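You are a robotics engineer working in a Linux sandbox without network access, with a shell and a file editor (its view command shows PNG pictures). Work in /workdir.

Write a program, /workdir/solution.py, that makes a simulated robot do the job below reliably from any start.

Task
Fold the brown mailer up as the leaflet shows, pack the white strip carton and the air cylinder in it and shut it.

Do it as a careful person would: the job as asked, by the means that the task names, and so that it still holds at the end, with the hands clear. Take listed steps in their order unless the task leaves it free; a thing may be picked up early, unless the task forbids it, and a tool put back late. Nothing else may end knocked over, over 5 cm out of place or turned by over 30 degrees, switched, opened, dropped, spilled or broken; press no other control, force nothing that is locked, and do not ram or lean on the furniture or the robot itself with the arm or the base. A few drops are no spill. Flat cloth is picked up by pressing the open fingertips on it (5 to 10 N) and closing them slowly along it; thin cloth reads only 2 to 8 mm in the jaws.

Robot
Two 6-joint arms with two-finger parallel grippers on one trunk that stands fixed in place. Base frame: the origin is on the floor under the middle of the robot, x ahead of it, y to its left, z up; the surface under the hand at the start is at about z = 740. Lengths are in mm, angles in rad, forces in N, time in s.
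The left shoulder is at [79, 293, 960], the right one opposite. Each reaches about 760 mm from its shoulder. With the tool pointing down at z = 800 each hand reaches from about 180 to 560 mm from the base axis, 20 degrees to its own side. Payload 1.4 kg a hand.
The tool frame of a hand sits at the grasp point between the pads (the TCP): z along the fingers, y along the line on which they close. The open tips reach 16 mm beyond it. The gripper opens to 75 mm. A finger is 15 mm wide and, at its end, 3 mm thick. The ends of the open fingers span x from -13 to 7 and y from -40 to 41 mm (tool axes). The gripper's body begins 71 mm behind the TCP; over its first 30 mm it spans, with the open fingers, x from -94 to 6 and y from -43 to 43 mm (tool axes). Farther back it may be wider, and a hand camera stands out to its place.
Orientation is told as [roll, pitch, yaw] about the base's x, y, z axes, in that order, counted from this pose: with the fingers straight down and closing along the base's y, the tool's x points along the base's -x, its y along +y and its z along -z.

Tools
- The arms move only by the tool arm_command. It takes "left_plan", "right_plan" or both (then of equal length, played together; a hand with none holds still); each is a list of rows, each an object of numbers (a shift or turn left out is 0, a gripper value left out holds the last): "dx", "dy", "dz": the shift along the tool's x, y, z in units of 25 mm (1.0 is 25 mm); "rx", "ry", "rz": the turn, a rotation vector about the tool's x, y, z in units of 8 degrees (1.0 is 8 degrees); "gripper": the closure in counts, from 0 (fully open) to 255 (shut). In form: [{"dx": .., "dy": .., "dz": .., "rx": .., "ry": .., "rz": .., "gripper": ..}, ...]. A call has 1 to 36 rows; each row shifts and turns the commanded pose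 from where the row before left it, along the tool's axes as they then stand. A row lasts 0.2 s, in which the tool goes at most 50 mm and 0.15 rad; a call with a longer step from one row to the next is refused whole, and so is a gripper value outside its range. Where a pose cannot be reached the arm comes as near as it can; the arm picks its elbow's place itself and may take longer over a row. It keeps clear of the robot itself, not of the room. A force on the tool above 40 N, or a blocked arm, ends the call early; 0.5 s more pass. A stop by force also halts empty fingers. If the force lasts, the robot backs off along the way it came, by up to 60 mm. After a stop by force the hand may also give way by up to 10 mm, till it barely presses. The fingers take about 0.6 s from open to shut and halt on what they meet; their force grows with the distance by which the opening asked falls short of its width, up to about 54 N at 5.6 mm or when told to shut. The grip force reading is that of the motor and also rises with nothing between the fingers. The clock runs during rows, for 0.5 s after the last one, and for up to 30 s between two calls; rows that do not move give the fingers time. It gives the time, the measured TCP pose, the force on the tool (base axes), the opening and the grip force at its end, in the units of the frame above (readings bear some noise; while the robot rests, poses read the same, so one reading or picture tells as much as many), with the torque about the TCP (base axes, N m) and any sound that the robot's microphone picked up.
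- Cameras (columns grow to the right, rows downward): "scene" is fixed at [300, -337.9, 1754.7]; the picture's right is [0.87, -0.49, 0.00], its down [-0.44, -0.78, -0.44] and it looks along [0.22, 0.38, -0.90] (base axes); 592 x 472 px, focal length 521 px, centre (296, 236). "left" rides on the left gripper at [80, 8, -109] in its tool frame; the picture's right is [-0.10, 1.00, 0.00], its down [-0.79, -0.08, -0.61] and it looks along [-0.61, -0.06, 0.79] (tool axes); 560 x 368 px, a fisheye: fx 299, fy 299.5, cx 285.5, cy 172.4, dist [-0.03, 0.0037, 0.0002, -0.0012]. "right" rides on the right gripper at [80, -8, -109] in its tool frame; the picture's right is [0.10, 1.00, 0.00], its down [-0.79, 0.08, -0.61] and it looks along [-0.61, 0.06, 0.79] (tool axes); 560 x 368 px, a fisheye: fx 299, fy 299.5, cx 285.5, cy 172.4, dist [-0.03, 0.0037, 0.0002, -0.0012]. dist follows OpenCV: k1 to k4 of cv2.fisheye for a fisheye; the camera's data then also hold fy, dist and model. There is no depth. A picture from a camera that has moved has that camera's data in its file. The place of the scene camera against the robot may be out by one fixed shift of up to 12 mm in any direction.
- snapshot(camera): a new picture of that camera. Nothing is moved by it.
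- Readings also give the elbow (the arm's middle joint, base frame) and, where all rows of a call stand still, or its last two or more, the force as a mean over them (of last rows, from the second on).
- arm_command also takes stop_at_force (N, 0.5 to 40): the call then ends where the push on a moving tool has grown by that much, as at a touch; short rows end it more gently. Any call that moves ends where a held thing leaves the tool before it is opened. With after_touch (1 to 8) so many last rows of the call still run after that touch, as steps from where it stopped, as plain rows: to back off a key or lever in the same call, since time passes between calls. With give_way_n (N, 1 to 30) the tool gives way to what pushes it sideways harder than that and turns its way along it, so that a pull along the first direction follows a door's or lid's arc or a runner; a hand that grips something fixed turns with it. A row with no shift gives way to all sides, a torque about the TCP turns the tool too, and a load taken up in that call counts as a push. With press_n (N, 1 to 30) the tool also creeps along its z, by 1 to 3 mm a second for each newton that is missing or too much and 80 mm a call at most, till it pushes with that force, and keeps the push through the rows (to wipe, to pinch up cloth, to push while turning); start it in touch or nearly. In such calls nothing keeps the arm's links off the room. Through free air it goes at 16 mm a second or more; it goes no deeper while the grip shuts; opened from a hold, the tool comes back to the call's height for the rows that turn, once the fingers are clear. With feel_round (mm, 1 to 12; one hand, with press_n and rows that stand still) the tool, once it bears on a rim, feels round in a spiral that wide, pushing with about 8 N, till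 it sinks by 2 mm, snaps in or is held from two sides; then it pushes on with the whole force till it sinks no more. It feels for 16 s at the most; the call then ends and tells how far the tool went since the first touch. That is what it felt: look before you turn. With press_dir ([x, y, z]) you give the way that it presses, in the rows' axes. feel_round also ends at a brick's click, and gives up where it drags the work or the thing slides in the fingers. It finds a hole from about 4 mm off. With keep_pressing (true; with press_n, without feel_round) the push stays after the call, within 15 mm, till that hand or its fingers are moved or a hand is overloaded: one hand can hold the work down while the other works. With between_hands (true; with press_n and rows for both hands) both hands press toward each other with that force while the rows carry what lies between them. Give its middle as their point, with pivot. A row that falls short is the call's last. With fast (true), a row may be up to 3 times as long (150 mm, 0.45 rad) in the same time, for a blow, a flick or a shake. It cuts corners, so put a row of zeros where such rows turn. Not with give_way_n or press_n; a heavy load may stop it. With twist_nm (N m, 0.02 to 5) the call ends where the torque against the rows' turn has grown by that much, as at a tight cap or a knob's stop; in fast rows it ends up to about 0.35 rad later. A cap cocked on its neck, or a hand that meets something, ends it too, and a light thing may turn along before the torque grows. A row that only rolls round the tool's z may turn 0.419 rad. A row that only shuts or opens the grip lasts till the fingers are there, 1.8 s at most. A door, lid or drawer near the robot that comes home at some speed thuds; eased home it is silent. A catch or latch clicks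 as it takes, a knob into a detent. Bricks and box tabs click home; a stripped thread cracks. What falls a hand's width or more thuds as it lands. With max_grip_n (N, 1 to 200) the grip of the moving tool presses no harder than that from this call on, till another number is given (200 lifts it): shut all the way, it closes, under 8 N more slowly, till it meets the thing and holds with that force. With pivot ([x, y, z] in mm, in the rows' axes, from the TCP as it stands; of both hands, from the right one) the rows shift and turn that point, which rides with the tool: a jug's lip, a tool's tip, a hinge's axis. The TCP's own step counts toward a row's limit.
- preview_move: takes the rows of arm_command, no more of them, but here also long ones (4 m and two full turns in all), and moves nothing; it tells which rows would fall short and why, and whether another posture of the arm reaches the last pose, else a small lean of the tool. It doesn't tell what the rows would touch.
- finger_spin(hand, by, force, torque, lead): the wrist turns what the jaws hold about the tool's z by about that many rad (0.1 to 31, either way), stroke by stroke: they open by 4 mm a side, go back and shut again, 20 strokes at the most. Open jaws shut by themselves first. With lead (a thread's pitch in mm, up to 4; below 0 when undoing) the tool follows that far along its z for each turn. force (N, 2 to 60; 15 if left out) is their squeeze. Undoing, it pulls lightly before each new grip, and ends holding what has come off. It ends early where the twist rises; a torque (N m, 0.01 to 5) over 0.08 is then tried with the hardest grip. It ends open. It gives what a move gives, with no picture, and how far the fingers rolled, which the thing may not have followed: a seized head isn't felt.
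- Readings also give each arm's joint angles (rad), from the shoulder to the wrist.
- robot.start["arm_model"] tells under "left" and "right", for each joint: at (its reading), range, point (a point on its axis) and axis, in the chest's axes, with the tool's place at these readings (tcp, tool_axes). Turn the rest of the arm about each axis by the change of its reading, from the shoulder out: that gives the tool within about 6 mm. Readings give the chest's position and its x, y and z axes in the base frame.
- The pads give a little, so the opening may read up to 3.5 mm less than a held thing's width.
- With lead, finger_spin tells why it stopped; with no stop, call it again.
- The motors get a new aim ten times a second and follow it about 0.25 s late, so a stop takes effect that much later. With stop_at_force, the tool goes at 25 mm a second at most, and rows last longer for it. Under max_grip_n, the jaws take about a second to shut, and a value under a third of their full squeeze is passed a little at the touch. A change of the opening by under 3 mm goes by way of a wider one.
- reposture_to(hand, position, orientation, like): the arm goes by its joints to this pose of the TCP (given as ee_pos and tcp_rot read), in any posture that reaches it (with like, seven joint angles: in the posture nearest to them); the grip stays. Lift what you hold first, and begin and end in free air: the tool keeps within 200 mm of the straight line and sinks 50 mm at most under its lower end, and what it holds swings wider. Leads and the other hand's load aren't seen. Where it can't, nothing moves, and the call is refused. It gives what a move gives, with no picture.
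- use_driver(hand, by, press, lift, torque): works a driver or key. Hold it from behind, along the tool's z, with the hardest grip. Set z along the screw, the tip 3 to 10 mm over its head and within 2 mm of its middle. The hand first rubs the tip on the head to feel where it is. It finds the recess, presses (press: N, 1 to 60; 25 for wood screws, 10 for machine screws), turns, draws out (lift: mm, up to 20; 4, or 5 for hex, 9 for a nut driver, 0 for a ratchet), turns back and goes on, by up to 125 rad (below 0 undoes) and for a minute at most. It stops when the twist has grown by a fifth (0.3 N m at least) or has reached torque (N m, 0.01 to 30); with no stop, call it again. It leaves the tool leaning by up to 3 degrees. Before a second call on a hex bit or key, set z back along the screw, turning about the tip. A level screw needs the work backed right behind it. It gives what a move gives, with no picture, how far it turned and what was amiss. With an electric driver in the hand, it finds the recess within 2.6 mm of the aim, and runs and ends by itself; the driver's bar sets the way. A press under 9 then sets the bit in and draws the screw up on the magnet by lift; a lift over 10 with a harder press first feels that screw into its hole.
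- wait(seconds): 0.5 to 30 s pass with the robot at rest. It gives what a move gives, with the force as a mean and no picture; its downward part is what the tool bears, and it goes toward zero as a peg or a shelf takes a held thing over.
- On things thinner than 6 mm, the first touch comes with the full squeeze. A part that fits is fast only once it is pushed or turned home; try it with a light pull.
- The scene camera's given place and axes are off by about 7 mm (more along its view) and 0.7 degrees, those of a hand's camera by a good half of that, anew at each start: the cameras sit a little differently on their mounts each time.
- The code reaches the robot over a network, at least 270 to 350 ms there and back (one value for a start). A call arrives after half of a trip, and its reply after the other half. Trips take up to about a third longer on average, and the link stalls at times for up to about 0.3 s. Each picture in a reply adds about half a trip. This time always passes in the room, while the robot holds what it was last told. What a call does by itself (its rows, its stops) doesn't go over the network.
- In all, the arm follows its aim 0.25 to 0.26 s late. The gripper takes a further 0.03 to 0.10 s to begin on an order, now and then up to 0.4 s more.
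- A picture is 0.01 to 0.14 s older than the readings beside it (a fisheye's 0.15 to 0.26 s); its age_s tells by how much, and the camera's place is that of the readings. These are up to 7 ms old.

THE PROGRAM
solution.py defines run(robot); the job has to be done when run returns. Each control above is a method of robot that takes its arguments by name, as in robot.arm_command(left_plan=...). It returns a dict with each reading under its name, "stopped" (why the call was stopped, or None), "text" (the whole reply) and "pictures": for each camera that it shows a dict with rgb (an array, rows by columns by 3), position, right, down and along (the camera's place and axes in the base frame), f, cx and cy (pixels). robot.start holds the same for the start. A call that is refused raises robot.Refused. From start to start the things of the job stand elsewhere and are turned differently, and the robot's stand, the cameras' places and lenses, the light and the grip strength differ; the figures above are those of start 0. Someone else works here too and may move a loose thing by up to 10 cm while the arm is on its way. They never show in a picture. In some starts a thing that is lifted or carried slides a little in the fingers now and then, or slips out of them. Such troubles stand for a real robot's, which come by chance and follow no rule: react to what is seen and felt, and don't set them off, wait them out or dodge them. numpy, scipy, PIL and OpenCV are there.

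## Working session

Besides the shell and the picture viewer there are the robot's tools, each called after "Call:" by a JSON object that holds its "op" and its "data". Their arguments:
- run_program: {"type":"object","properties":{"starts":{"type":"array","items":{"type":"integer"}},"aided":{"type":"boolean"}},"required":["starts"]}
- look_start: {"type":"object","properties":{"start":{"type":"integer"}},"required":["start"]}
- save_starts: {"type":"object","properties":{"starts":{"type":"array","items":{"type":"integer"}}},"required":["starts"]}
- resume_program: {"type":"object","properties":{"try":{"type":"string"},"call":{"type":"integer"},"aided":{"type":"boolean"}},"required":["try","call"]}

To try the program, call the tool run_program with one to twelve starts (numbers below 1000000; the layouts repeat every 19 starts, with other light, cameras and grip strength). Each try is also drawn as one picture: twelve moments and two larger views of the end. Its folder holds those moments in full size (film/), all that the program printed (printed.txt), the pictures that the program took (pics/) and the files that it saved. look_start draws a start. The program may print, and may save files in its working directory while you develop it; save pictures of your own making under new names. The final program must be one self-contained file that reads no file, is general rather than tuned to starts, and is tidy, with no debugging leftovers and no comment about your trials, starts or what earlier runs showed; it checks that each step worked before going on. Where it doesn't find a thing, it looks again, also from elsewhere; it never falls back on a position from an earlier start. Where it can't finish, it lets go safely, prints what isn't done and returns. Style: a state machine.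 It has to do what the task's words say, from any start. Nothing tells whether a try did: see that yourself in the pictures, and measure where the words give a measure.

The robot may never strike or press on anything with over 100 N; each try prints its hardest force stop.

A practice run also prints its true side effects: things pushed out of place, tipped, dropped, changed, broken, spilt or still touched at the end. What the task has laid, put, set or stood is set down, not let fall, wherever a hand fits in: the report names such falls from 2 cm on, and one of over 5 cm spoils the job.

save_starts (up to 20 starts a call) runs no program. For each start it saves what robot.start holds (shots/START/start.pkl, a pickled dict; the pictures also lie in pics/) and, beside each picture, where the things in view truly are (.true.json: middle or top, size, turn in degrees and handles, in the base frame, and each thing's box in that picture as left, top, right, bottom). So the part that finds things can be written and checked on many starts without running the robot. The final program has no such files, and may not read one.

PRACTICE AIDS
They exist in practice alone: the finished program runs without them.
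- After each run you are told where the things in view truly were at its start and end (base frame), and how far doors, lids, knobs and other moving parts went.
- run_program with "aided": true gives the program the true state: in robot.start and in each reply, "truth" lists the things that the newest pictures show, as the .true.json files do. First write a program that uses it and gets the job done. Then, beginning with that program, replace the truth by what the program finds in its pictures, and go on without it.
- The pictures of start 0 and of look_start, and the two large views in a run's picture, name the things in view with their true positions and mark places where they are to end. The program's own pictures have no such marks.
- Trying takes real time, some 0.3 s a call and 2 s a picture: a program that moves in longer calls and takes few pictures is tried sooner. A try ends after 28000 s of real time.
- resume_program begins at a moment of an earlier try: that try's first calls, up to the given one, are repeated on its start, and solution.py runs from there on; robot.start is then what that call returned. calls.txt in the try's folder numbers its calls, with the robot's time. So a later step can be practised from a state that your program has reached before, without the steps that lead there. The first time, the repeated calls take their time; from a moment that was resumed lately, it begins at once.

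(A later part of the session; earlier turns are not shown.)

Call:
{"op": "run_program", "data": {"starts": [38,39,40,42,43,44,45,46,48,50,51,52], "aided": true}}

```text
start 38: the program ran to its end; ended at 1186 s after 440 calls; force stops 0; side effects: none; picture: runs/058_start38/film.png
truly, at the start (base frame, mm): brown mailer middle [430.0, 6.0, 741.0], turned -116.0 degrees; white strip carton middle [627.0, -292.0, 750.0], turned -51.0 degrees; brown mailer inside top [433.0, 5.0, 743.0], turned -116.0 degrees; air cylinder middle [553.0, 355.0, 749.0], turned -72.0 degrees; brown mailer left front ear middle [406.0, 159.0, 741.0], turned to -0.0 degrees (shut 90.0, open 0.0); brown mailer front wall middle [349.0, 47.0, 741.0], turned to 0.0 degrees (shut 90.0, open 0.0); brown mailer left outer wall middle [490.0, 127.0, 741.0], turned to -0.0 degrees (shut 90.0, open 0.0); brown mailer left wall top middle [505.0, 159.0, 741.0], turned to 0.0 degrees (shut 90.0, open 0.0); brown mailer left inner wall middle [521.0, 189.0, 741.0], turned to 0.0 degrees (shut 90.0, open 0.0); brown mailer left back ear middle [566.0, 80.0, 741.0], turned to 0.0 degrees (shut 90.0, open 0.0); brown mailer right front ear middle [294.0, -67.0, 741.0], turned to -0.0 degrees (shut 90.0, open 0.0); brown mailer back wall middle [511.0, -34.0, 741.0], turned to -0.0 degrees (shut 90.0, open 0.0); green plug gauge middle [532.0, -478.0, 782.0], turned -90.0 degrees; red plug gauge middle [532.0, -408.0, 782.0], turned -90.0 degrees; brown mailer right outer wall middle [370.0, -114.0, 741.0], turned to -0.0 degrees (shut 90.0, open 0.0); brown mailer right wall top middle [354.0, -146.0, 741.0], turned to 0.0 degrees (shut 90.0, open 0.0)
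truly, at the end (base frame, mm): brown mailer middle [382.0, 1.0, 741.0], turned -93.0 degrees; leaflet middle [345.0, 661.0, 873.0], turned 180.0 degrees; brown mailer left wall top middle [387.0, 101.0, 805.0], turned to 82.0 degrees (shut 90.0, open 0.0); green plug gauge middle [532.0, -478.0, 782.0], turned -90.0 degrees; brown mailer left front ear middle [351.0, 103.0, 774.0], turned to 89.6 degrees (shut 90.0, open 0.0); brown mailer left outer wall middle [388.0, 105.0, 773.0], turned to 89.6 degrees (shut 90.0, open 0.0); brown mailer left inner wall middle [387.0, 97.0, 774.0], turned to 97.3 degrees (shut 90.0, open 0.0); brown mailer left lid wing middle [392.0, 93.0, 780.0], turned to 89.0 degrees (shut 90.0, open 0.0); red plug gauge middle [532.0, -408.0, 782.0], turned -90.0 degrees; yellow oil bottle middle [562.0, -552.0, 790.0], turned -90.0 degrees
truly, parts that move: brown mailer left front ear turns from 90 (shut) to 0 (open) degrees: -0 at the start, -6.3 to 147.3 on the way, 89.6 at the end; brown mailer front wall turns from 90 (shut) to 0 (open) degrees: 0 at the start, 0 to 137.9 on the way, 83.6 at the end; brown mailer left outer wall turns from 90 (shut) to 0 (open) degrees: -0 at the start, -0.8 to 90.5 on the way, 89.6 at the end; brown mailer left wall top turns from 90 (shut) to 0 (open) degrees: 0 at the start, 0 to 83.2 on the way, 82 at the end; brown mailer left inner wall turns from 90 (shut) to 0 (open) degrees: 0 at the start, -0.1 to 128.8 on the way, 97.3 at the end; brown mailer left back ear turns from 90 (shut) to 0 (open) degrees: 0 at the start, -7 to 142.3 on the way, 89.5 at the end; brown mailer right front ear turns from 90 (shut) to 0 (open) degrees: -0 at the start, -6.3 to 145.9 on the way, 89.5 at the end; brown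 mailer back wall turns from 90 (shut) to 0 (open) degrees: -0 at the start, -0 to 138.2 on the way, 87.2 at the end
TROUBLE 385 tuck lid and flap are not between the jaws [('tuck', 1691), ('take_wedge', 1673)]
END tuck t=1186 ['M(382,1,-3.0)', 'LFe=90', 'Li=97', 'Lo=90', 'Lt=82', 'Lw=89']

start 39: the program ran to its end; ended at 1423 s after 528 calls; force stops 0; side effects: none; picture: runs/058_start39/film.png
truly, at the start (base frame, mm): brown mailer middle [396.0, -80.0, 741.0], turned -123.0 degrees; white strip carton middle [562.0, -358.0, 750.0], turned 16.0 degrees; brown mailer inside top [399.0, -82.0, 743.0], turned -123.0 degrees; air cylinder middle [551.0, 249.0, 749.0], turned 42.0 degrees; leaflet middle [345.0, 561.0, 873.0], turned 180.0 degrees; brown mailer right front ear middle [252.0, -138.0, 741.0], turned to -0.0 degrees (shut 90.0, open 0.0); brown mailer right outer wall middle [323.0, -193.0, 741.0], turned to -0.0 degrees (shut 90.0, open 0.0); brown mailer right wall top middle [304.0, -223.0, 741.0], turned to 0.0 degrees (shut 90.0, open 0.0); brown mailer right inner wall middle [285.0, -251.0, 741.0], turned to 0.0 degrees (shut 90.0, open 0.0); brown mailer front wall middle [320.0, -31.0, 741.0], turned to 0.0 degrees (shut 90.0, open 0.0); brown mailer right back ear middle [402.0, -234.0, 741.0], turned to 0.0 degrees (shut 90.0, open 0.0); brown mailer back wall middle [472.0, -129.0, 741.0], turned to -0.0 degrees (shut 90.0, open 0.0); brown mailer right lid wing middle [484.0, -275.0, 741.0], turned to 0.0 degrees (shut 90.0, open 0.0); brown mailer left front ear middle [389.0, 74.0, 741.0], turned to -0.0 degrees (shut 90.0, open 0.0); brown mailer lid middle [547.0, -177.0, 741.0], turned to -0.0 degrees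 (shut 90.0, open 0.0); brown mailer left outer wall middle [469.0, 33.0, 741.0], turned to -0.0 degrees (shut 90.0, open 0.0)
truly, at the end (base frame, mm): brown mailer middle [381.0, 14.0, 741.0], turned -91.0 degrees; white strip carton middle [410.0, 7.0, 753.0], turned 87.0 degrees; brown mailer inside top [385.0, 14.0, 743.0], turned -91.0 degrees; air cylinder middle [356.0, -1.0, 752.0], turned -90.0 degrees; leaflet middle [345.0, 561.0, 873.0], turned 180.0 degrees; brown mailer left lid wing middle [417.0, 111.0, 860.0], turned to 76.6 degrees (shut 90.0, open 0.0); brown mailer left wall top middle [382.0, 114.0, 805.0], turned to 78.4 degrees (shut 90.0, open 0.0); brown mailer left front ear middle [346.0, 115.0, 774.0], turned to 89.5 degrees (shut 90.0, open 0.0); green plug gauge middle [532.0, -578.0, 782.0], turned -90.0 degrees; red plug gauge middle [532.0, -508.0, 782.0], turned -90.0 degrees; brown mailer left outer wall middle [382.0, 118.0, 773.0], turned to 89.6 degrees (shut 90.0, open 0.0); brown mailer left inner wall middle [382.0, 111.0, 775.0], turned to 100.8 degrees (shut 90.0, open 0.0); brown mailer left back ear middle [417.0, 114.0, 773.0], turned to 89.5 degrees (shut 90.0, open 0.0); brown mailer tuck flap middle [408.0, 14.0, 931.0], turned to 59.5 degrees (shut 90.0, open 0.0)
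truly, parts that move: brown mailer right front ear turns from 90 (shut) to 0 (open) degrees: -0 at the start, -5.4 to 90 on the way, 89.6 at the end; brown mailer right outer wall turns from 90 (shut) to 0 (open) degrees: -0 at the start, -0 to 90.4 on the way, 89.6 at the end; brown mailer right wall top turns from 90 (shut) to 0 (open) degrees: 0 at the start, 0 to 80.7 on the way, 80.6 at the end; brown mailer right inner wall turns from 90 (shut) to 0 (open) degrees: 0 at the start, -0.1 to 133.7 on the way, 98.7 at the end; brown mailer front wall turns from 90 (shut) to 0 (open) degrees: 0 at the start, 0 to 137.4 on the way, 83.4 at the end; brown mailer right back ear turns from 90 (shut) to 0 (open) degrees: 0 at the start, -9 to 134.1 on the way, 89.5 at the end; brown mailer back wall turns from 90 (shut) to 0 (open) degrees: -0 at the start, -0.1 to 139.2 on the way, 86.3 at the end; brown mailer right lid wing turns from 90 (shut) to 0 (open) degrees: 0 at the start, 0 to 138.2 on the way, 81.1 at the end
TROUBLE 386 tuck lid and flap are not between the jaws [('tuck', 1691), ('take_wedge', 1673)]
TROUBLE 408 tuck the card is not in the left hand [('tuck', 1690), ('bend_flap', 1658), ('check_pinch', 1316)]
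TROUBLE 422 tuck the card is not in the left hand [('tuck', 1690), ('bend_flap', 1658), ('check_pinch', 1316)]
TROUBLE 436 tuck the card is not in the left hand [('tuck', 1690), ('bend_flap', 1658), ('check_pinch', 1316)]
TROUBLE 450 tuck the card is not in the left hand [('tuck', 1690), ('bend_flap', 1658), ('check_pinch', 1316)]
TROUBLE 464 tuck the card is not in the left hand [('tuck', 1690), ('bend_flap', 1658), ('check_pinch', 1316)]
TROUBLE 478 tuck the card is not in the left hand [('tuck', 1690), ('bend_flap', 1658), ('check_pinch', 1316)]
TROUBLE 492 tuck the card is not in the left hand [('tuck', 1690), ('bend_flap', 1658), ('check_pinch', 1316)]
TROUBLE 506 tuck the card is not in the left hand [('tuck', 1690), ('bend_flap', 1658), ('check_pinch', 1316)]
TROUBLE 520 tuck the card is not in the left hand [('tuck', 1690), ('bend_flap', 1658), ('check_pinch', 1316)]
END tuck t=1423 ['M(381,14,-1.0)', 'flap=60', 'LBe=90', 'LFe=90', 'Li=101', 'Lo=90', 'Lt=78', 'Lw=77']

start 40: the program ran to its end; ended at 1623 s after 598 calls; force stops 1, the hardest at 40 N; side effects: none; picture: runs/058_start40/film.png
truly, at the start (base frame, mm): brown mailer middle [296.0, -91.0, 741.0], turned -73.0 degrees; white strip carton middle [532.0, -256.0, 750.0], turned -169.0 degrees; brown mailer inside top [300.0, -90.0, 743.0], turned -73.0 degrees; air cylinder middle [354.0, 269.0, 749.0], turned 126.0 degrees; brown mailer left back ear middle [343.0, 56.0, 741.0], turned to 0.0 degrees (shut 90.0, open 0.0); green plug gauge middle [432.0, -578.0, 782.0], turned -90.0 degrees; red plug gauge middle [432.0, -508.0, 782.0], turned -90.0 degrees; brown mailer left wall top middle [245.0, 71.0, 741.0], turned to 0.0 degrees (shut 90.0, open 0.0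); brown mailer left outer wall middle [255.0, 38.0, 741.0], turned to -0.0 degrees (shut 90.0, open 0.0); brown mailer left inner wall middle [234.0, 104.0, 741.0], turned to 0.0 degrees (shut 90.0, open 0.0); brown mailer left lid wing middle [433.0, 73.0, 741.0], turned to 0.0 degrees (shut 90.0, open 0.0); brown mailer back wall middle [382.0, -64.0, 741.0], turned to -0.0 degrees (shut 90.0, open 0.0); yellow oil bottle middle [462.0, -652.0, 790.0], turned -90.0 degrees; brown mailer left front ear middle [173.0, 3.0, 741.0], turned to -0.0 degrees (shut 90.0, open 0.0); brown mailer lid middle [467.0, -37.0, 741.0], turned to -0.0 degrees (shut 90.0, open 0.0); brown mailer tuck flap middle [548.0, -11.0, 741.0], turned to -0.0 degrees (shut 90.0, open 0.0)
truly, at the end (base frame, mm): brown mailer right wall top middle [400.0, -77.0, 805.0], turned to 82.3 degrees (shut 90.0, open 0.0); brown mailer right front ear middle [364.0, -74.0, 774.0], turned to 89.5 degrees (shut 90.0, open 0.0); brown mailer left wall top middle [413.0, 123.0, 805.0], turned to 84.7 degrees (shut 90.0, open 0.0); brown mailer left front ear middle [377.0, 126.0, 774.0], turned to 89.6 degrees (shut 90.0, open 0.0); brown mailer right outer wall middle [400.0, -80.0, 773.0], turned to 89.6 degrees (shut 90.0, open 0.0); brown mailer right inner wall middle [401.0, -73.0, 774.0], turned to 97.0 degrees (shut 90.0, open 0.0); brown mailer right lid wing middle [403.0, -69.0, 779.0], turned to 89.1 degrees (shut 90.0, open 0.0); brown mailer left outer wall middle [413.0, 127.0, 773.0], turned to 89.6 degrees (shut 90.0, open 0.0); brown mailer left inner wall middle [413.0, 120.0, 774.0], turned to 94.6 degrees (shut 90.0, open 0.0); brown mailer left lid wing middle [414.0, 115.0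, 779.0], turned to 89.1 degrees (shut 90.0, open 0.0); brown mailer lid middle [408.0, 23.0, 802.0], turned to 92.3 degrees (shut 90.0, open 0.0); brown mailer front wall middle [344.0, 27.0, 773.0], turned to 83.8 degrees (shut 90.0, open 0.0); brown mailer tuck flap middle [351.0, 27.0, 772.0], turned to 87.1 degrees (shut 90.0, open 0.0); brown mailer back wall middle [466.0, 20.0, 773.0], turned to 90.0 degrees (shut 90.0, open 0.0); leaflet middle [245.0, 561.0, 873.0], turned 180.0 degrees; red plug gauge middle [432.0, -508.0, 782.0], turned -90.0 degrees
truly, parts that move: brown mailer left back ear turns from 90 (shut) to 0 (open) degrees: 0 at the start, -9.5 to 136.5 on the way, 89.5 at the end; brown mailer left wall top turns from 90 (shut) to 0 (open) degrees: 0 at the start, 0 to 85.1 on the way, 84.7 at the end; brown mailer left outer wall turns from 90 (shut) to 0 (open) degrees: -0 at the start, -0.1 to 90.4 on the way, 89.6 at the end; brown mailer left inner wall turns from 90 (shut) to 0 (open) degrees: 0 at the start, 0 to 123.7 on the way, 94.6 at the end; brown mailer left lid wing turns from 90 (shut) to 0 (open) degrees: 0 at the start, 0 to 136.7 on the way, 89.1 at the end; brown mailer back wall turns from 90 (shut) to 0 (open) degrees: -0 at the start, -0 to 139.5 on the way, 90 at the end; brown mailer left front ear turns from 90 (shut) to 0 (open) degrees: -0 at the start, -5 to 147.4 on the way, 89.6 at the end; brown mailer lid turns from 90 (shut) to 0 (open) degrees: -0 at the start, -0 to 92.3 on the way, 92.3 at the end
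TROUBLE 353 pack cylinder a move was cut short (stopped in row 2 (left hand): the force on the tool passed its limit at 40 N ( [('pack', 1591), ('transfer', 1162), ('go', 369)]
TROUBLE 419 tuck lid and flap are not between the jaws [('tuck', 1691), ('take_wedge', 1673)]
TROUBLE 445 tuck lid and flap are not between the jaws [('tuck', 1691), ('take_wedge', 1673)]
TROUBLE 471 tuck lid and flap are not between the jaws [('tuck', 1691), ('take_wedge', 1673)]
TROUBLE 497 tuck lid and flap are not between the jaws [('tuck', 1691), ('take_wedge', 1673)]
TROUBLE 523 tuck lid and flap are not between the jaws [('tuck', 1691), ('take_wedge', 1673)]
TROUBLE 549 tuck lid and flap are not between the jaws [('tuck', 1691), ('take_wedge', 1673)]
END tuck t=1615 ['B=90', 'flap=87', 'F=84', 'LFe=90', 'Li=95', 'Lo=90', 'Lt=85', 'Lw=89', 'lid=92', 'RFe=90', 'Ri=97', 'Ro=90', 'Rt=82', 'Rw=89']

start 42: the program ran to its end; ended at 1466 s after 548 calls; force stops 0; side effects: none; picture: runs/058_start42/film.png
truly, at the start (base frame, mm): brown mailer middle [255.0, -80.0, 742.0], turned -103.0 degrees; white strip carton middle [517.0, -266.0, 752.0], turned -74.0 degrees; brown mailer inside top [259.0, -81.0, 743.0], turned -103.0 degrees; air cylinder middle [358.0, 289.0, 749.0], turned -55.0 degrees; brown mailer left wall top middle [295.0, 86.0, 742.0], turned to -0.0 degrees (shut 90.0, open 0.0); brown mailer left inner wall middle [303.0, 119.0, 742.0], turned to -0.0 degrees (shut 90.0, open 0.0); brown mailer left outer wall middle [287.0, 52.0, 742.0], turned to -0.0 degrees (shut 90.0, open 0.0); brown mailer left back ear middle [371.0, 22.0, 742.0], turned to 0.0 degrees (shut 90.0, open 0.0); brown mailer left front ear middle [198.0, 64.0,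 742.0], turned to -0.0 degrees (shut 90.0, open 0.0); green plug gauge middle [382.0, -528.0, 782.0], turned -90.0 degrees; red plug gauge middle [382.0, -458.0, 782.0], turned -90.0 degrees; brown mailer left lid wing middle [457.0, -9.0, 741.0], turned to 0.0 degrees (shut 90.0, open 0.0); brown mailer back wall middle [343.0, -101.0, 742.0], turned to -0.0 degrees (shut 90.0, open 0.0); yellow oil bottle middle [412.0, -602.0, 790.0], turned -90.0 degrees; brown mailer front wall middle [167.0, -59.0, 742.0], turned to -0.0 degrees (shut 90.0, open 0.0); brown mailer lid middle [430.0, -121.0, 741.0], turned to -0.0 degrees (shut 90.0, open 0.0)
truly, at the end (base frame, mm): brown mailer middle [377.0, 23.0, 741.0], turned -90.0 degrees; white strip carton middle [407.0, 18.0, 753.0], turned 89.0 degrees; brown mailer inside top [381.0, 23.0, 743.0], turned -90.0 degrees; air cylinder middle [353.0, 7.0, 752.0], turned -90.0 degrees; green plug gauge middle [382.0, -528.0, 782.0], turned -90.0 degrees; red plug gauge middle [382.0, -458.0, 782.0], turned -90.0 degrees; leaflet middle [195.0, 611.0, 873.0], turned 180.0 degrees; yellow oil bottle middle [412.0, -602.0, 790.0], turned -90.0 degrees; brown mailer left lid wing middle [410.0, 117.0, 859.0], turned to 83.3 degrees (shut 90.0, open 0.0); brown mailer left wall top middle [378.0, 123.0, 805.0], turned to 78.6 degrees (shut 90.0, open 0.0); brown mailer left front ear middle [342.0, 123.0, 774.0], turned to 89.5 degrees (shut 90.0, open 0.0); brown mailer left outer wall middle [378.0, 126.0, 773.0], turned to 89.6 degrees (shut 90.0, open 0.0); brown mailer left inner wall middle [378.0, 119.0, 775.0], turned to 100.6 degrees (shut 90.0, open 0.0); brown mailer tuck flap middle [399.0, 22.0, 930.0], turned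 to 57.0 degrees (shut 90.0, open 0.0); brown mailer left back ear middle [412.0, 123.0, 773.0], turned to 89.5 degrees (shut 90.0, open 0.0)
truly, parts that move: brown mailer left wall top turns from 90 (shut) to 0 (open) degrees: -0 at the start, -0 to 80.4 on the way, 78.6 at the end; brown mailer left inner wall turns from 90 (shut) to 0 (open) degrees: -0 at the start, -0.1 to 130.1 on the way, 100.6 at the end; brown mailer left outer wall turns from 90 (shut) to 0 (open) degrees: -0 at the start, -0 to 90.5 on the way, 89.6 at the end; brown mailer left back ear turns from 90 (shut) to 0 (open) degrees: 0 at the start, -9.6 to 141.4 on the way, 89.5 at the end; brown mailer left front ear turns from 90 (shut) to 0 (open) degrees: -0 at the start, -5.6 to 148.3 on the way, 89.5 at the end; brown mailer left lid wing turns from 90 (shut) to 0 (open) degrees: 0 at the start, 0 to 142 on the way, 83.3 at the end; brown mailer back wall turns from 90 (shut) to 0 (open) degrees: -0 at the start, -0 to 139.5 on the way, 86.7 at the end; brown mailer front wall turns from 90 (shut) to 0 (open) degrees: -0 at the start, -0 to 137.5 on the way, 83.5 at the end
TROUBLE 407 tuck lid and flap are not between the jaws [('tuck', 1691), ('take_wedge', 1673)]
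TROUBLE 428 tuck the card is not in the left hand [('tuck', 1690), ('bend_flap', 1658), ('check_pinch', 1316)]
TROUBLE 442 tuck the card is not in the left hand [('tuck', 1690), ('bend_flap', 1658), ('check_pinch', 1316)]
TROUBLE 456 tuck the card is not in the left hand [('tuck', 1690), ('bend_flap', 1658), ('check_pinch', 1316)]
TROUBLE 470 tuck the card is not in the left hand [('tuck', 1690), ('bend_flap', 1658), ('check_pinch', 1316)]
TROUBLE 484 tuck the card is not in the left hand [('tuck', 1690), ('bend_flap', 1658), ('check_pinch', 1316)]
TROUBLE 498 tuck the card is not in the left hand [('tuck', 1690), ('bend_flap', 1658), ('check_pinch', 1316)]
TROUBLE 512 tuck the card is not in the left hand [('tuck', 1690), ('bend_flap', 1658), ('check_pinch', 1316)]
TROUBLE 526 tuck the card is not in the left hand [('tuck', 1690), ('bend_flap', 1658), ('check_pinch', 1316)]
TROUBLE 540 tuck the card is not in the left hand [('tuck', 1690), ('bend_flap', 1658), ('check_pinch', 1316)]
END tuck t=1466 ['M(377,23,0.0)', 'flap=57', 'LBe=90', 'LFe=90', 'Li=101', 'Lo=90', 'Lt=79', 'Lw=83']

start 43: the program ran to its end; ended at 1153 s after 441 calls; force stops 0; side effects: none; picture: runs/058_start43/film.png
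truly, at the start (base frame, mm): brown mailer middle [429.0, -18.0, 742.0], turned -124.0 degrees; white strip carton middle [568.0, -300.0, 752.0], turned 80.0 degrees; brown mailer inside top [432.0, -20.0, 743.0], turned -124.0 degrees; air cylinder middle [364.0, 274.0, 749.0], turned 88.0 degrees; brown mailer front wall middle [354.0, 33.0, 742.0], turned to 0.0 degrees (shut 90.0, open 0.0); brown mailer left front ear middle [426.0, 137.0, 742.0], turned to -0.0 degrees (shut 90.0, open 0.0); brown mailer right front ear middle [284.0, -72.0, 741.0], turned to 0.0 degrees (shut 90.0, open 0.0); brown mailer left outer wall middle [505.0, 94.0, 742.0], turned to -0.0 degrees (shut 90.0, open 0.0); green plug gauge middle [532.0, -578.0, 782.0], turned -90.0 degrees; red plug gauge middle [532.0, -508.0, 782.0], turned -90.0 degrees; brown mailer left wall top middle [524.0, 122.0, 742.0], turned to -0.0 degrees (shut 90.0, open 0.0); brown mailer left inner wall middle [544.0, 151.0, 742.0], turned to -0.0 degrees (shut 90.0, open 0.0); brown mailer right outer wall middle [353.0, -129.0, 741.0], turned to 0.0 degrees (shut 90.0, open 0.0); yellow oil bottle middle [562.0, -652.0, 790.0], turned -90.0 degrees; brown mailer back wall middle [503.0, -69.0, 742.0], turned to -0.0 degrees (shut 90.0, open 0.0); brown mailer left back ear middle [573.0, 36.0, 742.0], turned to 0.0 degrees (shut 90.0, open 0.0)
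truly, at the end (base frame, mm): leaflet middle [345.0, 561.0, 873.0], turned 180.0 degrees; brown mailer left wall top middle [407.0, 116.0, 805.0], turned to 78.1 degrees (shut 90.0, open 0.0); red plug gauge middle [532.0, -508.0, 782.0], turned -90.0 degrees; green plug gauge middle [532.0, -578.0, 782.0], turned -90.0 degrees; brown mailer left front ear middle [371.0, 117.0, 774.0], turned to 89.5 degrees (shut 90.0, open 0.0); brown mailer left outer wall middle [407.0, 119.0, 773.0], turned to 89.6 degrees (shut 90.0, open 0.0); brown mailer left inner wall middle [407.0, 112.0, 775.0], turned to 101.1 degrees (shut 90.0, open 0.0)
truly, parts that move: brown mailer front wall turns from 90 (shut) to 0 (open) degrees: 0 at the start, 0 to 137.5 on the way, 83.4 at the end; brown mailer left front ear turns from 90 (shut) to 0 (open) degrees: -0 at the start, -5.5 to 147.4 on the way, 89.5 at the end; brown mailer right front ear turns from 90 (shut) to 0 (open) degrees: 0 at the start, -5.5 to 145.1 on the way, 89.5 at the end; brown mailer left outer wall turns from 90 (shut) to 0 (open) degrees: -0 at the start, -0.6 to 90.5 on the way, 89.6 at the end; brown mailer left wall top turns from 90 (shut) to 0 (open) degrees: -0 at the start, -0 to 80.2 on the way, 78.1 at the end; brown mailer left inner wall turns from 90 (shut) to 0 (open) degrees: -0 at the start, -0 to 127.6 on the way, 101.1 at the end; brown mailer right outer wall turns from 90 (shut) to 0 (open) degrees: 0 at the start, 0 to 90.4 on the way, 89.6 at the end; brown mailer back wall turns from 90 (shut) to 0 (open) degrees: -0 at the start, -0 to 137.8 on the way, 86 at the end
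END tuck t=1153 ['LFe=90', 'Li=101', 'Lo=90', 'Lt=78']

start 44: the program ran to its end; ended at 1650 s after 595 calls; force stops 0; side effects: none; picture: runs/058_start44/film.png
truly, at the start (base frame, mm): brown mailer middle [302.0, 124.0, 742.0], turned -57.0 degrees; white strip carton middle [429.0, -245.0, 750.0], turned -133.0 degrees; brown mailer inside top [305.0, 126.0, 743.0], turned -57.0 degrees; air cylinder middle [419.0, 320.0, 752.0], turned -64.0 degrees; brown mailer left back ear middle [307.0, 279.0, 742.0], turned to 0.0 degrees (shut 90.0, open 0.0); brown mailer back wall middle [378.0, 174.0, 741.0], turned to -0.0 degrees (shut 90.0, open 0.0); brown mailer left outer wall middle [228.0, 237.0, 742.0], turned to 0.0 degrees (shut 90.0, open 0.0); brown mailer left lid wing middle [389.0, 320.0, 741.0], turned to -0.0 degrees (shut 90.0, open 0.0); brown mailer right front ear middle [297.0, -30.0, 742.0], turned to -0.0 degrees (shut 90.0, open 0.0); brown mailer left wall top middle [209.0, 266.0, 742.0], turned to -0.0 degrees (shut 90.0, open 0.0); brown mailer lid middle [452.0, 223.0, 741.0], turned to -0.0 degrees (shut 90.0, open 0.0); brown mailer left inner wall middle [190.0, 295.0, 742.0], turned to -0.0 degrees (shut 90.0, open 0.0); brown mailer right outer wall middle [376.0, 11.0, 742.0], turned to -0.0 degrees (shut 90.0, open 0.0); brown mailer front wall middle [227.0, 74.0, 742.0], turned to 0.0 degrees (shut 90.0, open 0.0); brown mailer right wall top middle [396.0, -18.0, 742.0], turned to -0.0 degrees (shut 90.0, open 0.0); brown mailer left front ear middle [158.0, 180.0, 741.0], turned to 0.0 degrees (shut 90.0, open 0.0)
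truly, at the end (base frame, mm): brown mailer middle [405.0, 19.0, 741.0], turned -95.0 degrees; brown mailer right wall top middle [396.0, -80.0, 805.0], turned to 88.0 degrees (shut 90.0, open 0.0); brown mailer right front ear middle [360.0, -77.0, 774.0], turned to 89.5 degrees (shut 90.0, open 0.0); brown mailer left wall top middle [415.0, 119.0, 805.0], turned to 84.5 degrees (shut 90.0, open 0.0); brown mailer right outer wall middle [395.0, -84.0, 773.0], turned to 89.5 degrees (shut 90.0, open 0.0); brown mailer left front ear middle [379.0, 122.0, 774.0], turned to 89.5 degrees (shut 90.0, open 0.0); brown mailer right inner wall middle [396.0, -77.0, 774.0], turned to 91.4 degrees (shut 90.0, open 0.0); brown mailer right lid wing middle [401.0, -73.0, 779.0], turned to 89.0 degrees (shut 90.0, open 0.0); brown mailer left outer wall middle [415.0, 122.0, 773.0], turned to 89.5 degrees (shut 90.0, open 0.0); brown mailer left inner wall middle [414.0, 115.0, 774.0], turned to 94.8 degrees (shut 90.0, open 0.0); brown mailer left lid wing middle [419.0, 111.0, 779.0], turned to 89.1 degrees (shut 90.0, open 0.0); brown mailer lid middle [410.0, 19.0, 802.0], turned to 95.3 degrees (shut 90.0, open 0.0); brown mailer front wall middle [343.0, 25.0, 773.0], turned to 84.0 degrees (shut 90.0, open 0.0); brown mailer tuck flap middle [351.0, 25.0, 772.0], turned to 83.7 degrees (shut 90.0, open 0.0); brown mailer back wall middle [466.0, 14.0, 773.0], turned to 87.0 degrees (shut 90.0, open 0.0); red plug gauge middle [432.0, -408.0, 782.0], turned -90.0 degrees
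truly, parts that move: brown mailer left back ear turns from 90 (shut) to 0 (open) degrees: 0 at the start, -7 to 151.3 on the way, 89.5 at the end; brown mailer back wall turns from 90 (shut) to 0 (open) degrees: -0 at the start, -0.1 to 138.3 on the way, 87 at the end; brown mailer left outer wall turns from 90 (shut) to 0 (open) degrees: 0 at the start, 0 to 90.6 on the way, 89.5 at the end; brown mailer left lid wing turns from 90 (shut) to 0 (open) degrees: -0 at the start, -0 to 148.9 on the way, 89.1 at the end; brown mailer right front ear turns from 90 (shut) to 0 (open) degrees: -0 at the start, -7.6 to 143.4 on the way, 89.5 at the end; brown mailer left wall top turns from 90 (shut) to 0 (open) degrees: -0 at the start, -0.3 to 84.8 on the way, 84.5 at the end; brown mailer lid turns from 90 (shut) to 0 (open) degrees: -0 at the start, -0 to 95.3 on the way, 95.3 at the end; brown mailer left inner wall turns from 90 (shut) to 0 (open) degrees: -0 at the start, -0.4 to 130.1 on the way, 94.8 at the end
TROUBLE 213 roll_side left a move was cut short (stopped in row 2 (left hand): the held thing left the tool; the commanded pose [('roll_side', 1555), ('firmly', 938), ('move', 929)]
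TROUBLE 392 tuck lid and flap are not between the jaws [('tuck', 1691), ('take_wedge', 1673)]
TROUBLE 417 tuck lid and flap are not between the jaws [('tuck', 1691), ('take_wedge', 1673)]
TROUBLE 443 tuck lid and flap are not between the jaws [('tuck', 1691), ('take_wedge', 1673)]
TROUBLE 469 tuck lid and flap are not between the jaws [('tuck', 1691), ('take_wedge', 1673)]
TROUBLE 495 tuck lid and flap are not between the jaws [('tuck', 1691), ('take_wedge', 1673)]
TROUBLE 521 tuck lid and flap are not between the jaws [('tuck', 1691), ('take_wedge', 1673)]
TROUBLE 547 tuck lid and flap are not between the jaws [('tuck', 1691), ('take_wedge', 1673)]
END tuck t=1641 ['M(405,19,-5.5)', 'B=87', 'flap=84', 'F=84', 'LFe=90', 'Li=95', 'Lo=90', 'Lt=84', 'Lw=89', 'lid=95', 'RFe=90', 'Ri=91', 'Ro=90', 'Rt=88', 'Rw=89']

start 45: the program ran to its end; ended at 1585 s after 620 calls; force stops 1, the hardest at 40 N; side effects: none; picture: runs/058_start45/film.png
truly, at the start (base frame, mm): brown mailer middle [337.0, 41.0, 741.0], turned -116.0 degrees; white strip carton middle [551.0, -316.0, 750.0], turned -77.0 degrees; brown mailer inside top [341.0, 40.0, 743.0], turned -116.0 degrees; air cylinder middle [547.0, 252.0, 749.0], turned 75.0 degrees; leaflet middle [245.0, 561.0, 873.0], turned 180.0 degrees; red plug gauge middle [432.0, -508.0, 782.0], turned -90.0 degrees; yellow oil bottle middle [462.0, -652.0, 790.0], turned -90.0 degrees; brown mailer left inner wall middle [426.0, 225.0, 741.0], turned to 0.0 degrees (shut 90.0, open 0.0); brown mailer left front ear middle [312.0, 194.0, 741.0], turned to -0.0 degrees (shut 90.0, open 0.0); brown mailer left wall top middle [411.0, 195.0, 741.0], turned to 0.0 degrees (shut 90.0, open 0.0);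 tabbed strip middle [462.0, 841.0, 770.0], turned -90.0 degrees; brown mailer right inner wall middle [249.0, -143.0, 741.0], turned to 0.0 degrees (shut 90.0, open 0.0); tabbed strip middle [495.0, 841.0, 770.0], turned -90.0 degrees; brown mailer left outer wall middle [396.0, 163.0, 741.0], turned to -0.0 degrees (shut 90.0, open 0.0); tabbed strip middle [528.0, 841.0, 770.0], turned -90.0 degrees; brown mailer right wall top middle [264.0, -112.0, 741.0], turned to 0.0 degrees (shut 90.0, open 0.0)
truly, at the end (base frame, mm): brown mailer middle [414.0, 19.0, 741.0], turned -97.0 degrees; white strip carton middle [443.0, 4.0, 753.0], turned 81.0 degrees; brown mailer inside top [418.0, 19.0, 743.0], turned -97.0 degrees; air cylinder middle [392.0, 10.0, 752.0], turned -98.0 degrees; brown mailer tuck flap middle [432.0, 17.0, 928.0], turned to 58.1 degrees (shut 90.0, open 0.0); brown mailer left lid wing middle [456.0, 114.0, 858.0], turned to 74.1 degrees (shut 90.0, open 0.0); brown mailer right lid wing middle [433.0, -79.0, 858.0], turned to 81.2 degrees (shut 90.0, open 0.0); brown mailer right wall top middle [402.0, -80.0, 805.0], turned to 78.6 degrees (shut 90.0, open 0.0); brown mailer lid middle [467.0, 13.0, 861.0], turned to 12.8 degrees (shut 90.0, open 0.0); brown mailer right front ear middle [366.0, -76.0, 774.0], turned to 89.5 degrees (shut 90.0, open 0.0); brown mailer left wall top middle [425.0, 119.0, 805.0], turned to 78.4 degrees (shut 90.0, open 0.0); brown mailer right outer wall middle [402.0, -83.0, 773.0], turned to 89.6 degrees (shut 90.0, open 0.0); brown mailer right inner wall middle [403.0, -76.0, 775.0], turned to 100.6 degrees (shut 90.0, open 0.0); brown mailer right back ear middle [437.0, -84.0, 773.0], turned to 89.5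 degrees (shut 90.0, open 0.0); brown mailer left front ear middle [389.0, 123.0, 774.0], turned to 89.5 degrees (shut 90.0, open 0.0); brown mailer left inner wall middle [425.0, 115.0, 775.0], turned to 100.9 degrees (shut 90.0, open 0.0)
truly, parts that move: brown mailer left inner wall turns from 90 (shut) to 0 (open) degrees: 0 at the start, -0.2 to 129.8 on the way, 100.9 at the end; brown mailer left front ear turns from 90 (shut) to 0 (open) degrees: -0 at the start, -5.5 to 147.5 on the way, 89.5 at the end; brown mailer left wall top turns from 90 (shut) to 0 (open) degrees: 0 at the start, -0.1 to 80.2 on the way, 78.4 at the end; brown mailer right inner wall turns from 90 (shut) to 0 (open) degrees: 0 at the start, -0.1 to 134.7 on the way, 100.6 at the end; brown mailer left outer wall turns from 90 (shut) to 0 (open) degrees: -0 at the start, -0 to 90.6 on the way, 89.6 at the end; brown mailer right wall top turns from 90 (shut) to 0 (open) degrees: 0 at the start, 0 to 78.9 on the way, 78.6 at the end; brown mailer right back ear turns from 90 (shut) to 0 (open) degrees: 0 at the start, -5.9 to 135.1 on the way, 89.5 at the end; brown mailer right lid wing turns from 90 (shut) to 0 (open) degrees: 0 at the start, 0 to 137.5 on the way, 81.2 at the end
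TROUBLE 79 turn_blank a move was cut short (stopped in row 13 (left hand): the force on the tool passed its limit at 40 N  [('turn_blank', 1236), ('drag', 1223), ('go', 369)]
TROUBLE 513 tuck lid and flap are not between the jaws [('tuck', 1691), ('take_wedge', 1673)]
TROUBLE 527 tuck the card is not in the left hand [('tuck', 1690), ('bend_flap', 1658), ('check_pinch', 1316)]
TROUBLE 541 tuck the card is not in the left hand [('tuck', 1690), ('bend_flap', 1658), ('check_pinch', 1316)]
TROUBLE 557 tuck the card is not in the left hand [('tuck', 1690), ('bend_flap', 1658), ('check_pinch', 1316)]
TROUBLE 571 tuck the card is not in the left hand [('tuck', 1690), ('bend_flap', 1658), ('check_pinch', 1316)]
TROUBLE 587 tuck the card is not in the left hand [('tuck', 1690), ('bend_flap', 1658), ('check_pinch', 1316)]
TROUBLE 601 tuck the card is not in the left hand [('tuck', 1690), ('bend_flap', 1658), ('check_pinch', 1316)]
TROUBLE 615 tuck the card is not in the left hand [('tuck', 1690), ('bend_flap', 1658), ('check_pinch', 1316)]
END tuck t=1584 ['M(414,19,-7.0)', 'flap=58', 'LFe=90', 'Li=101', 'Lt=78', 'Lw=74', 'lid=13', 'RBe=90', 'RFe=90', 'Ri=101', 'Ro=90', 'Rt=79', 'Rw=81']

start 46: the program ran to its end; ended at 1605 s after 593 calls; force stops 1, the hardest at 40 N; side effects: none; picture: runs/058_start46/film.png
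truly, at the start (base frame, mm): brown mailer middle [386.0, -60.0, 741.0], turned -85.0 degrees; white strip carton middle [686.0, -251.0, 750.0], turned -177.0 degrees; brown mailer inside top [390.0, -60.0, 743.0], turned -85.0 degrees; air cylinder middle [616.0, 219.0, 749.0], turned -121.0 degrees; leaflet middle [345.0, 611.0, 873.0], turned 180.0 degrees; red plug gauge middle [532.0, -458.0, 782.0], turned -90.0 degrees; green plug gauge middle [532.0, -528.0, 782.0], turned -90.0 degrees; brown mailer right inner wall middle [405.0, -264.0, 741.0], turned to 0.0 degrees (shut 90.0, open 0.0); brown mailer right front ear middle [309.0, -194.0, 741.0], turned to -0.0 degrees (shut 90.0, open 0.0); brown mailer right wall top middle [402.0, -229.0, 741.0], turned to 0.0 degrees (shut 90.0, open 0.0); brown mailer left inner wall middle [367.0, 143.0, 741.0], turned to 0.0 degrees (shut 90.0, open 0.0); brown mailer right outer wall middle [399.0, -195.0, 741.0], turned to -0.0 degrees (shut 90.0, open 0.0); yellow oil bottle middle [562.0, -602.0, 790.0], turned -90.0 degrees; brown mailer left wall top middle [370.0, 109.0, 741.0], turned to 0.0 degrees (shut 90.0, open 0.0); brown mailer left outer wall middle [374.0, 74.0, 741.0], turned to -0.0 degrees (shut 90.0, open 0.0); brown mailer right back ear middle [487.0, -178.0, 741.0], turned to 0.0 degrees (shut 90.0, open 0.0)
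truly, at the end (base frame, mm): brown mailer middle [560.0, 3.0, 741.0], turned -95.0 degrees; white strip carton middle [589.0, -2.0, 753.0], turned -96.0 degrees; brown mailer inside top [564.0, 3.0, 743.0], turned -95.0 degrees; air cylinder middle [535.0, 20.0, 752.0], turned 85.0 degrees; leaflet middle [345.0, 611.0, 873.0], turned 180.0 degrees; green plug gauge middle [532.0, -528.0, 782.0], turned -90.0 degrees; red plug gauge middle [532.0, -458.0, 782.0], turned -90.0 degrees; yellow oil bottle middle [562.0, -602.0, 790.0], turned -90.0 degrees
truly, parts that move: brown mailer right inner wall turns from 90 (shut) to 0 (open) degrees: 0 at the start, -0.1 to 133.4 on the way, 96.1 at the end; brown mailer right front ear turns from 90 (shut) to 0 (open) degrees: -0 at the start, -0 to 143.1 on the way, 89.5 at the end; brown mailer right wall top turns from 90 (shut) to 0 (open) degrees: 0 at the start, -0.1 to 85.7 on the way, 83.2 at the end; brown mailer left inner wall turns from 90 (shut) to 0 (open) degrees: 0 at the start, 0 to 124.7 on the way, 101.5 at the end; brown mailer right outer wall turns from 90 (shut) to 0 (open) degrees: -0 at the start, -0 to 90.5 on the way, 89.6 at the end; brown mailer left wall top turns from 90 (shut) to 0 (open) degrees: 0 at the start, 0 to 80.5 on the way, 77.7 at the end; brown mailer left outer wall turns from 90 (shut) to 0 (open) degrees: -0 at the start, -0.7 to 90.7 on the way, 89.7 at the end; brown mailer right back ear turns from 90 (shut) to 0 (open) degrees: 0 at the start, -8.4 to 134.5 on the way, 89.5 at the end
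TROUBLE 219 roll_side left a move was cut short (stopped in row 5 (left hand): the force on the tool passed its limit at 40 N ( [('roll_side', 1559), ('latch', 1572), ('move', 929)]
TROUBLE 267 roll_side left the tabs did not click [('roll_side', 1559), ('latch', 1578)]
TROUBLE 506 tuck the card is not in the left hand [('tuck', 1690), ('bend_flap', 1658), ('check_pinch', 1316)]
TROUBLE 524 tuck lid and flap are not between the jaws [('tuck', 1691), ('take_wedge', 1673)]
TROUBLE 542 tuck lid and flap are not between the jaws [('tuck', 1691), ('take_wedge', 1673)]
TROUBLE 560 tuck lid and flap are not between the jaws [('tuck', 1691), ('take_wedge', 1673)]
TROUBLE 572 tuck a pose is out of the left arm's reach [('tuck', 1690), ('bend_flap', 1656), ('move', 929)]
TROUBLE 584 tuck a pose is out of the left arm's reach [('tuck', 1690), ('bend_flap', 1656), ('move', 929)]
END tuck t=1604 ['M(560,3,-5.0)']

start 48: the program ran to its end; ended at 1629 s after 496 calls; force stops 0; side effects: none; picture: runs/058_start48/film.png
truly, at the start (base frame, mm): brown mailer middle [421.0, -210.0, 741.0], turned -72.0 degrees; white strip carton middle [613.0, -381.0, 750.0], turned 14.0 degrees; brown mailer inside top [425.0, -209.0, 743.0], turned -72.0 degrees; air cylinder middle [569.0, 239.0, 749.0], turned 120.0 degrees; leaflet middle [345.0, 511.0, 873.0], turned 180.0 degrees; brown mailer right front ear middle [375.0, -358.0, 741.0], turned to -0.0 degrees (shut 90.0, open 0.0); red plug gauge middle [532.0, -558.0, 782.0], turned -90.0 degrees; brown mailer right inner wall middle [483.0, -405.0, 741.0], turned to 0.0 degrees (shut 90.0, open 0.0); brown mailer right wall top middle [473.0, -372.0, 741.0], turned to 0.0 degrees (shut 90.0, open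 0.0); green plug gauge middle [532.0, -628.0, 782.0], turned -90.0 degrees; brown mailer front wall middle [335.0, -238.0, 741.0], turned to 0.0 degrees (shut 90.0, open 0.0); brown mailer right outer wall middle [462.0, -339.0, 741.0], turned to -0.0 degrees (shut 90.0, open 0.0); yellow oil bottle middle [562.0, -702.0, 790.0], turned -90.0 degrees
truly, at the end (base frame, mm): brown mailer middle [421.0, -210.0, 741.0], turned -72.0 degrees; white strip carton middle [613.0, -381.0, 750.0], turned 14.0 degrees; brown mailer inside top [425.0, -209.0, 743.0], turned -72.0 degrees; air cylinder middle [569.0, 239.0, 749.0], turned 120.0 degrees; leaflet middle [345.0, 511.0, 873.0], turned 180.0 degrees; brown mailer right front ear middle [375.0, -358.0, 741.0], turned to -0.0 degrees (shut 90.0, open 0.0); red plug gauge middle [532.0, -558.0, 782.0], turned -90.0 degrees; green plug gauge middle [532.0, -628.0, 782.0], turned -90.0 degrees; brown mailer right inner wall middle [483.0, -405.0, 741.0], turned to 0.0 degrees (shut 90.0, open 0.0); brown mailer right wall top middle [473.0, -372.0, 741.0], turned to 0.0 degrees (shut 90.0, open 0.0); brown mailer right outer wall middle [462.0, -339.0, 741.0], turned to -0.0 degrees (shut 90.0, open 0.0)
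truly, parts that move: brown mailer right front ear turns from 90 (shut) to 0 (open) degrees: -0 at the start, -0 to -0 on the way, -0 at the end; brown mailer right inner wall turns from 90 (shut) to 0 (open) degrees: 0 at the start, 0 to 0 on the way, 0 at the end; brown mailer right wall top turns from 90 (shut) to 0 (open) degrees: 0 at the start, 0 to 0 on the way, 0 at the end; brown mailer front wall turns from 90 (shut) to 0 (open) degrees: 0 at the start, 0 to 0 on the way, 0 at the end; brown mailer right outer wall turns from 90 (shut) to 0 (open) degrees: -0 at the start, -0 to -0 on the way, -0 at the end; brown mailer right back ear turns from 90 (shut) to 0 (open) degrees: 0 at the start, 0 to 0 on the way, 0 at the end; brown mailer left back ear turns from 90 (shut) to 0 (open) degrees: 0 at the start, 0 to 0 on the way, 0 at the end; brown mailer left lid wing turns from 90 (shut) to 0 (open) degrees: 0 at the start, 0 to 0 on the way, 0 at the end
TROUBLE 85 clear_table the carton could not be picked up [('clear_table', 1189), ('transfer', 1157), ('pick', 1124)]
TROUBLE 136 clear_table the carton could not be picked up [('clear_table', 1189), ('transfer', 1157), ('pick', 1124)]
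TROUBLE 187 clear_table the carton could not be picked up [('clear_table', 1189), ('transfer', 1157), ('pick', 1124)]
TROUBLE 238 clear_table the carton could not be picked up [('clear_table', 1189), ('transfer', 1157), ('pick', 1124)]
TROUBLE 289 clear_table the carton could not be picked up [('clear_table', 1189), ('transfer', 1157), ('pick', 1124)]
TROUBLE 340 clear_table the carton could not be picked up [('clear_table', 1189), ('transfer', 1157), ('pick', 1124)]
TROUBLE 391 clear_table the carton could not be picked up [('clear_table', 1189), ('transfer', 1157), ('pick', 1124)]
TROUBLE 442 clear_table the carton could not be picked up [('clear_table', 1189), ('transfer', 1157), ('pick', 1124)]
TROUBLE 493 clear_table the carton could not be picked up [('clear_table', 1189), ('transfer', 1157), ('pick', 1124)]
END clear_table t=1629 ['M(421,-210,18.0)']

start 50: the program ran to its end; ended at 1352 s after 517 calls; force stops 0; side effects: none; picture: runs/058_start50/film.png
truly, at the start (base frame, mm): brown mailer middle [295.0, -13.0, 741.0], turned -88.0 degrees; white strip carton middle [498.0, -335.0, 750.0], turned -36.0 degrees; brown mailer inside top [299.0, -12.0, 743.0], turned -88.0 degrees; air cylinder middle [407.0, 323.0, 749.0], turned 85.0 degrees; brown mailer left outer wall middle [290.0, 122.0, 741.0], turned to -0.0 degrees (shut 90.0, open 0.0); brown mailer left wall top middle [289.0, 157.0, 741.0], turned to 0.0 degrees (shut 90.0, open 0.0); brown mailer left back ear middle [380.0, 116.0, 741.0], turned to 0.0 degrees (shut 90.0, open 0.0); brown mailer left inner wall middle [288.0, 191.0, 741.0], turned to 0.0 degrees (shut 90.0, open 0.0); brown mailer left front ear middle [202.0, 111.0, 741.0], turned to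 -0.0 degrees (shut 90.0, open 0.0); brown mailer back wall middle [385.0, -10.0, 741.0], turned to -0.0 degrees (shut 90.0, open 0.0); brown mailer right outer wall middle [299.0, -148.0, 741.0], turned to -0.0 degrees (shut 90.0, open 0.0); brown mailer front wall middle [204.0, -15.0, 741.0], turned to 0.0 degrees (shut 90.0, open 0.0); brown mailer left lid wing middle [471.0, 108.0, 741.0], turned to 0.0 degrees (shut 90.0, open 0.0); brown mailer right wall top middle [300.0, -182.0, 741.0], turned to 0.0 degrees (shut 90.0, open 0.0); brown mailer right back ear middle [388.0, -136.0, 741.0], turned to 0.0 degrees (shut 90.0, open 0.0); brown mailer right front ear middle [210.0, -141.0, 741.0], turned to -0.0 degrees (shut 90.0, open 0.0)
truly, at the end (base frame, mm): brown mailer middle [374.0, 27.0, 741.0], turned -90.0 degrees; white strip carton middle [404.0, 19.0, 753.0], turned 88.0 degrees; brown mailer inside top [378.0, 27.0, 743.0], turned -90.0 degrees; air cylinder middle [354.0, 14.0, 752.0], turned -91.0 degrees; leaflet middle [245.0, 611.0, 873.0], turned 180.0 degrees; green plug gauge middle [432.0, -528.0, 782.0], turned -90.0 degrees; red plug gauge middle [432.0, -458.0, 782.0], turned -90.0 degrees; brown mailer left lid wing middle [408.0, 122.0, 858.0], turned to 81.7 degrees (shut 90.0, open 0.0); yellow oil bottle middle [462.0, -602.0, 790.0], turned -90.0 degrees; brown mailer left wall top middle [375.0, 127.0, 805.0], turned to 80.5 degrees (shut 90.0, open 0.0); brown mailer left front ear middle [339.0, 127.0, 774.0], turned to 89.5 degrees (shut 90.0, open 0.0); brown mailer left outer wall middle [375.0, 130.0, 773.0], turned to 89.6 degrees (shut 90.0, open 0.0); brown mailer left inner wall middle [375.0, 123.0, 775.0],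 turned to 98.8 degrees (shut 90.0, open 0.0); brown mailer tuck flap middle [396.0, 27.0, 929.0], turned to 57.1 degrees (shut 90.0, open 0.0); brown mailer left back ear middle [411.0, 127.0, 774.0], turned to 89.5 degrees (shut 90.0, open 0.0)
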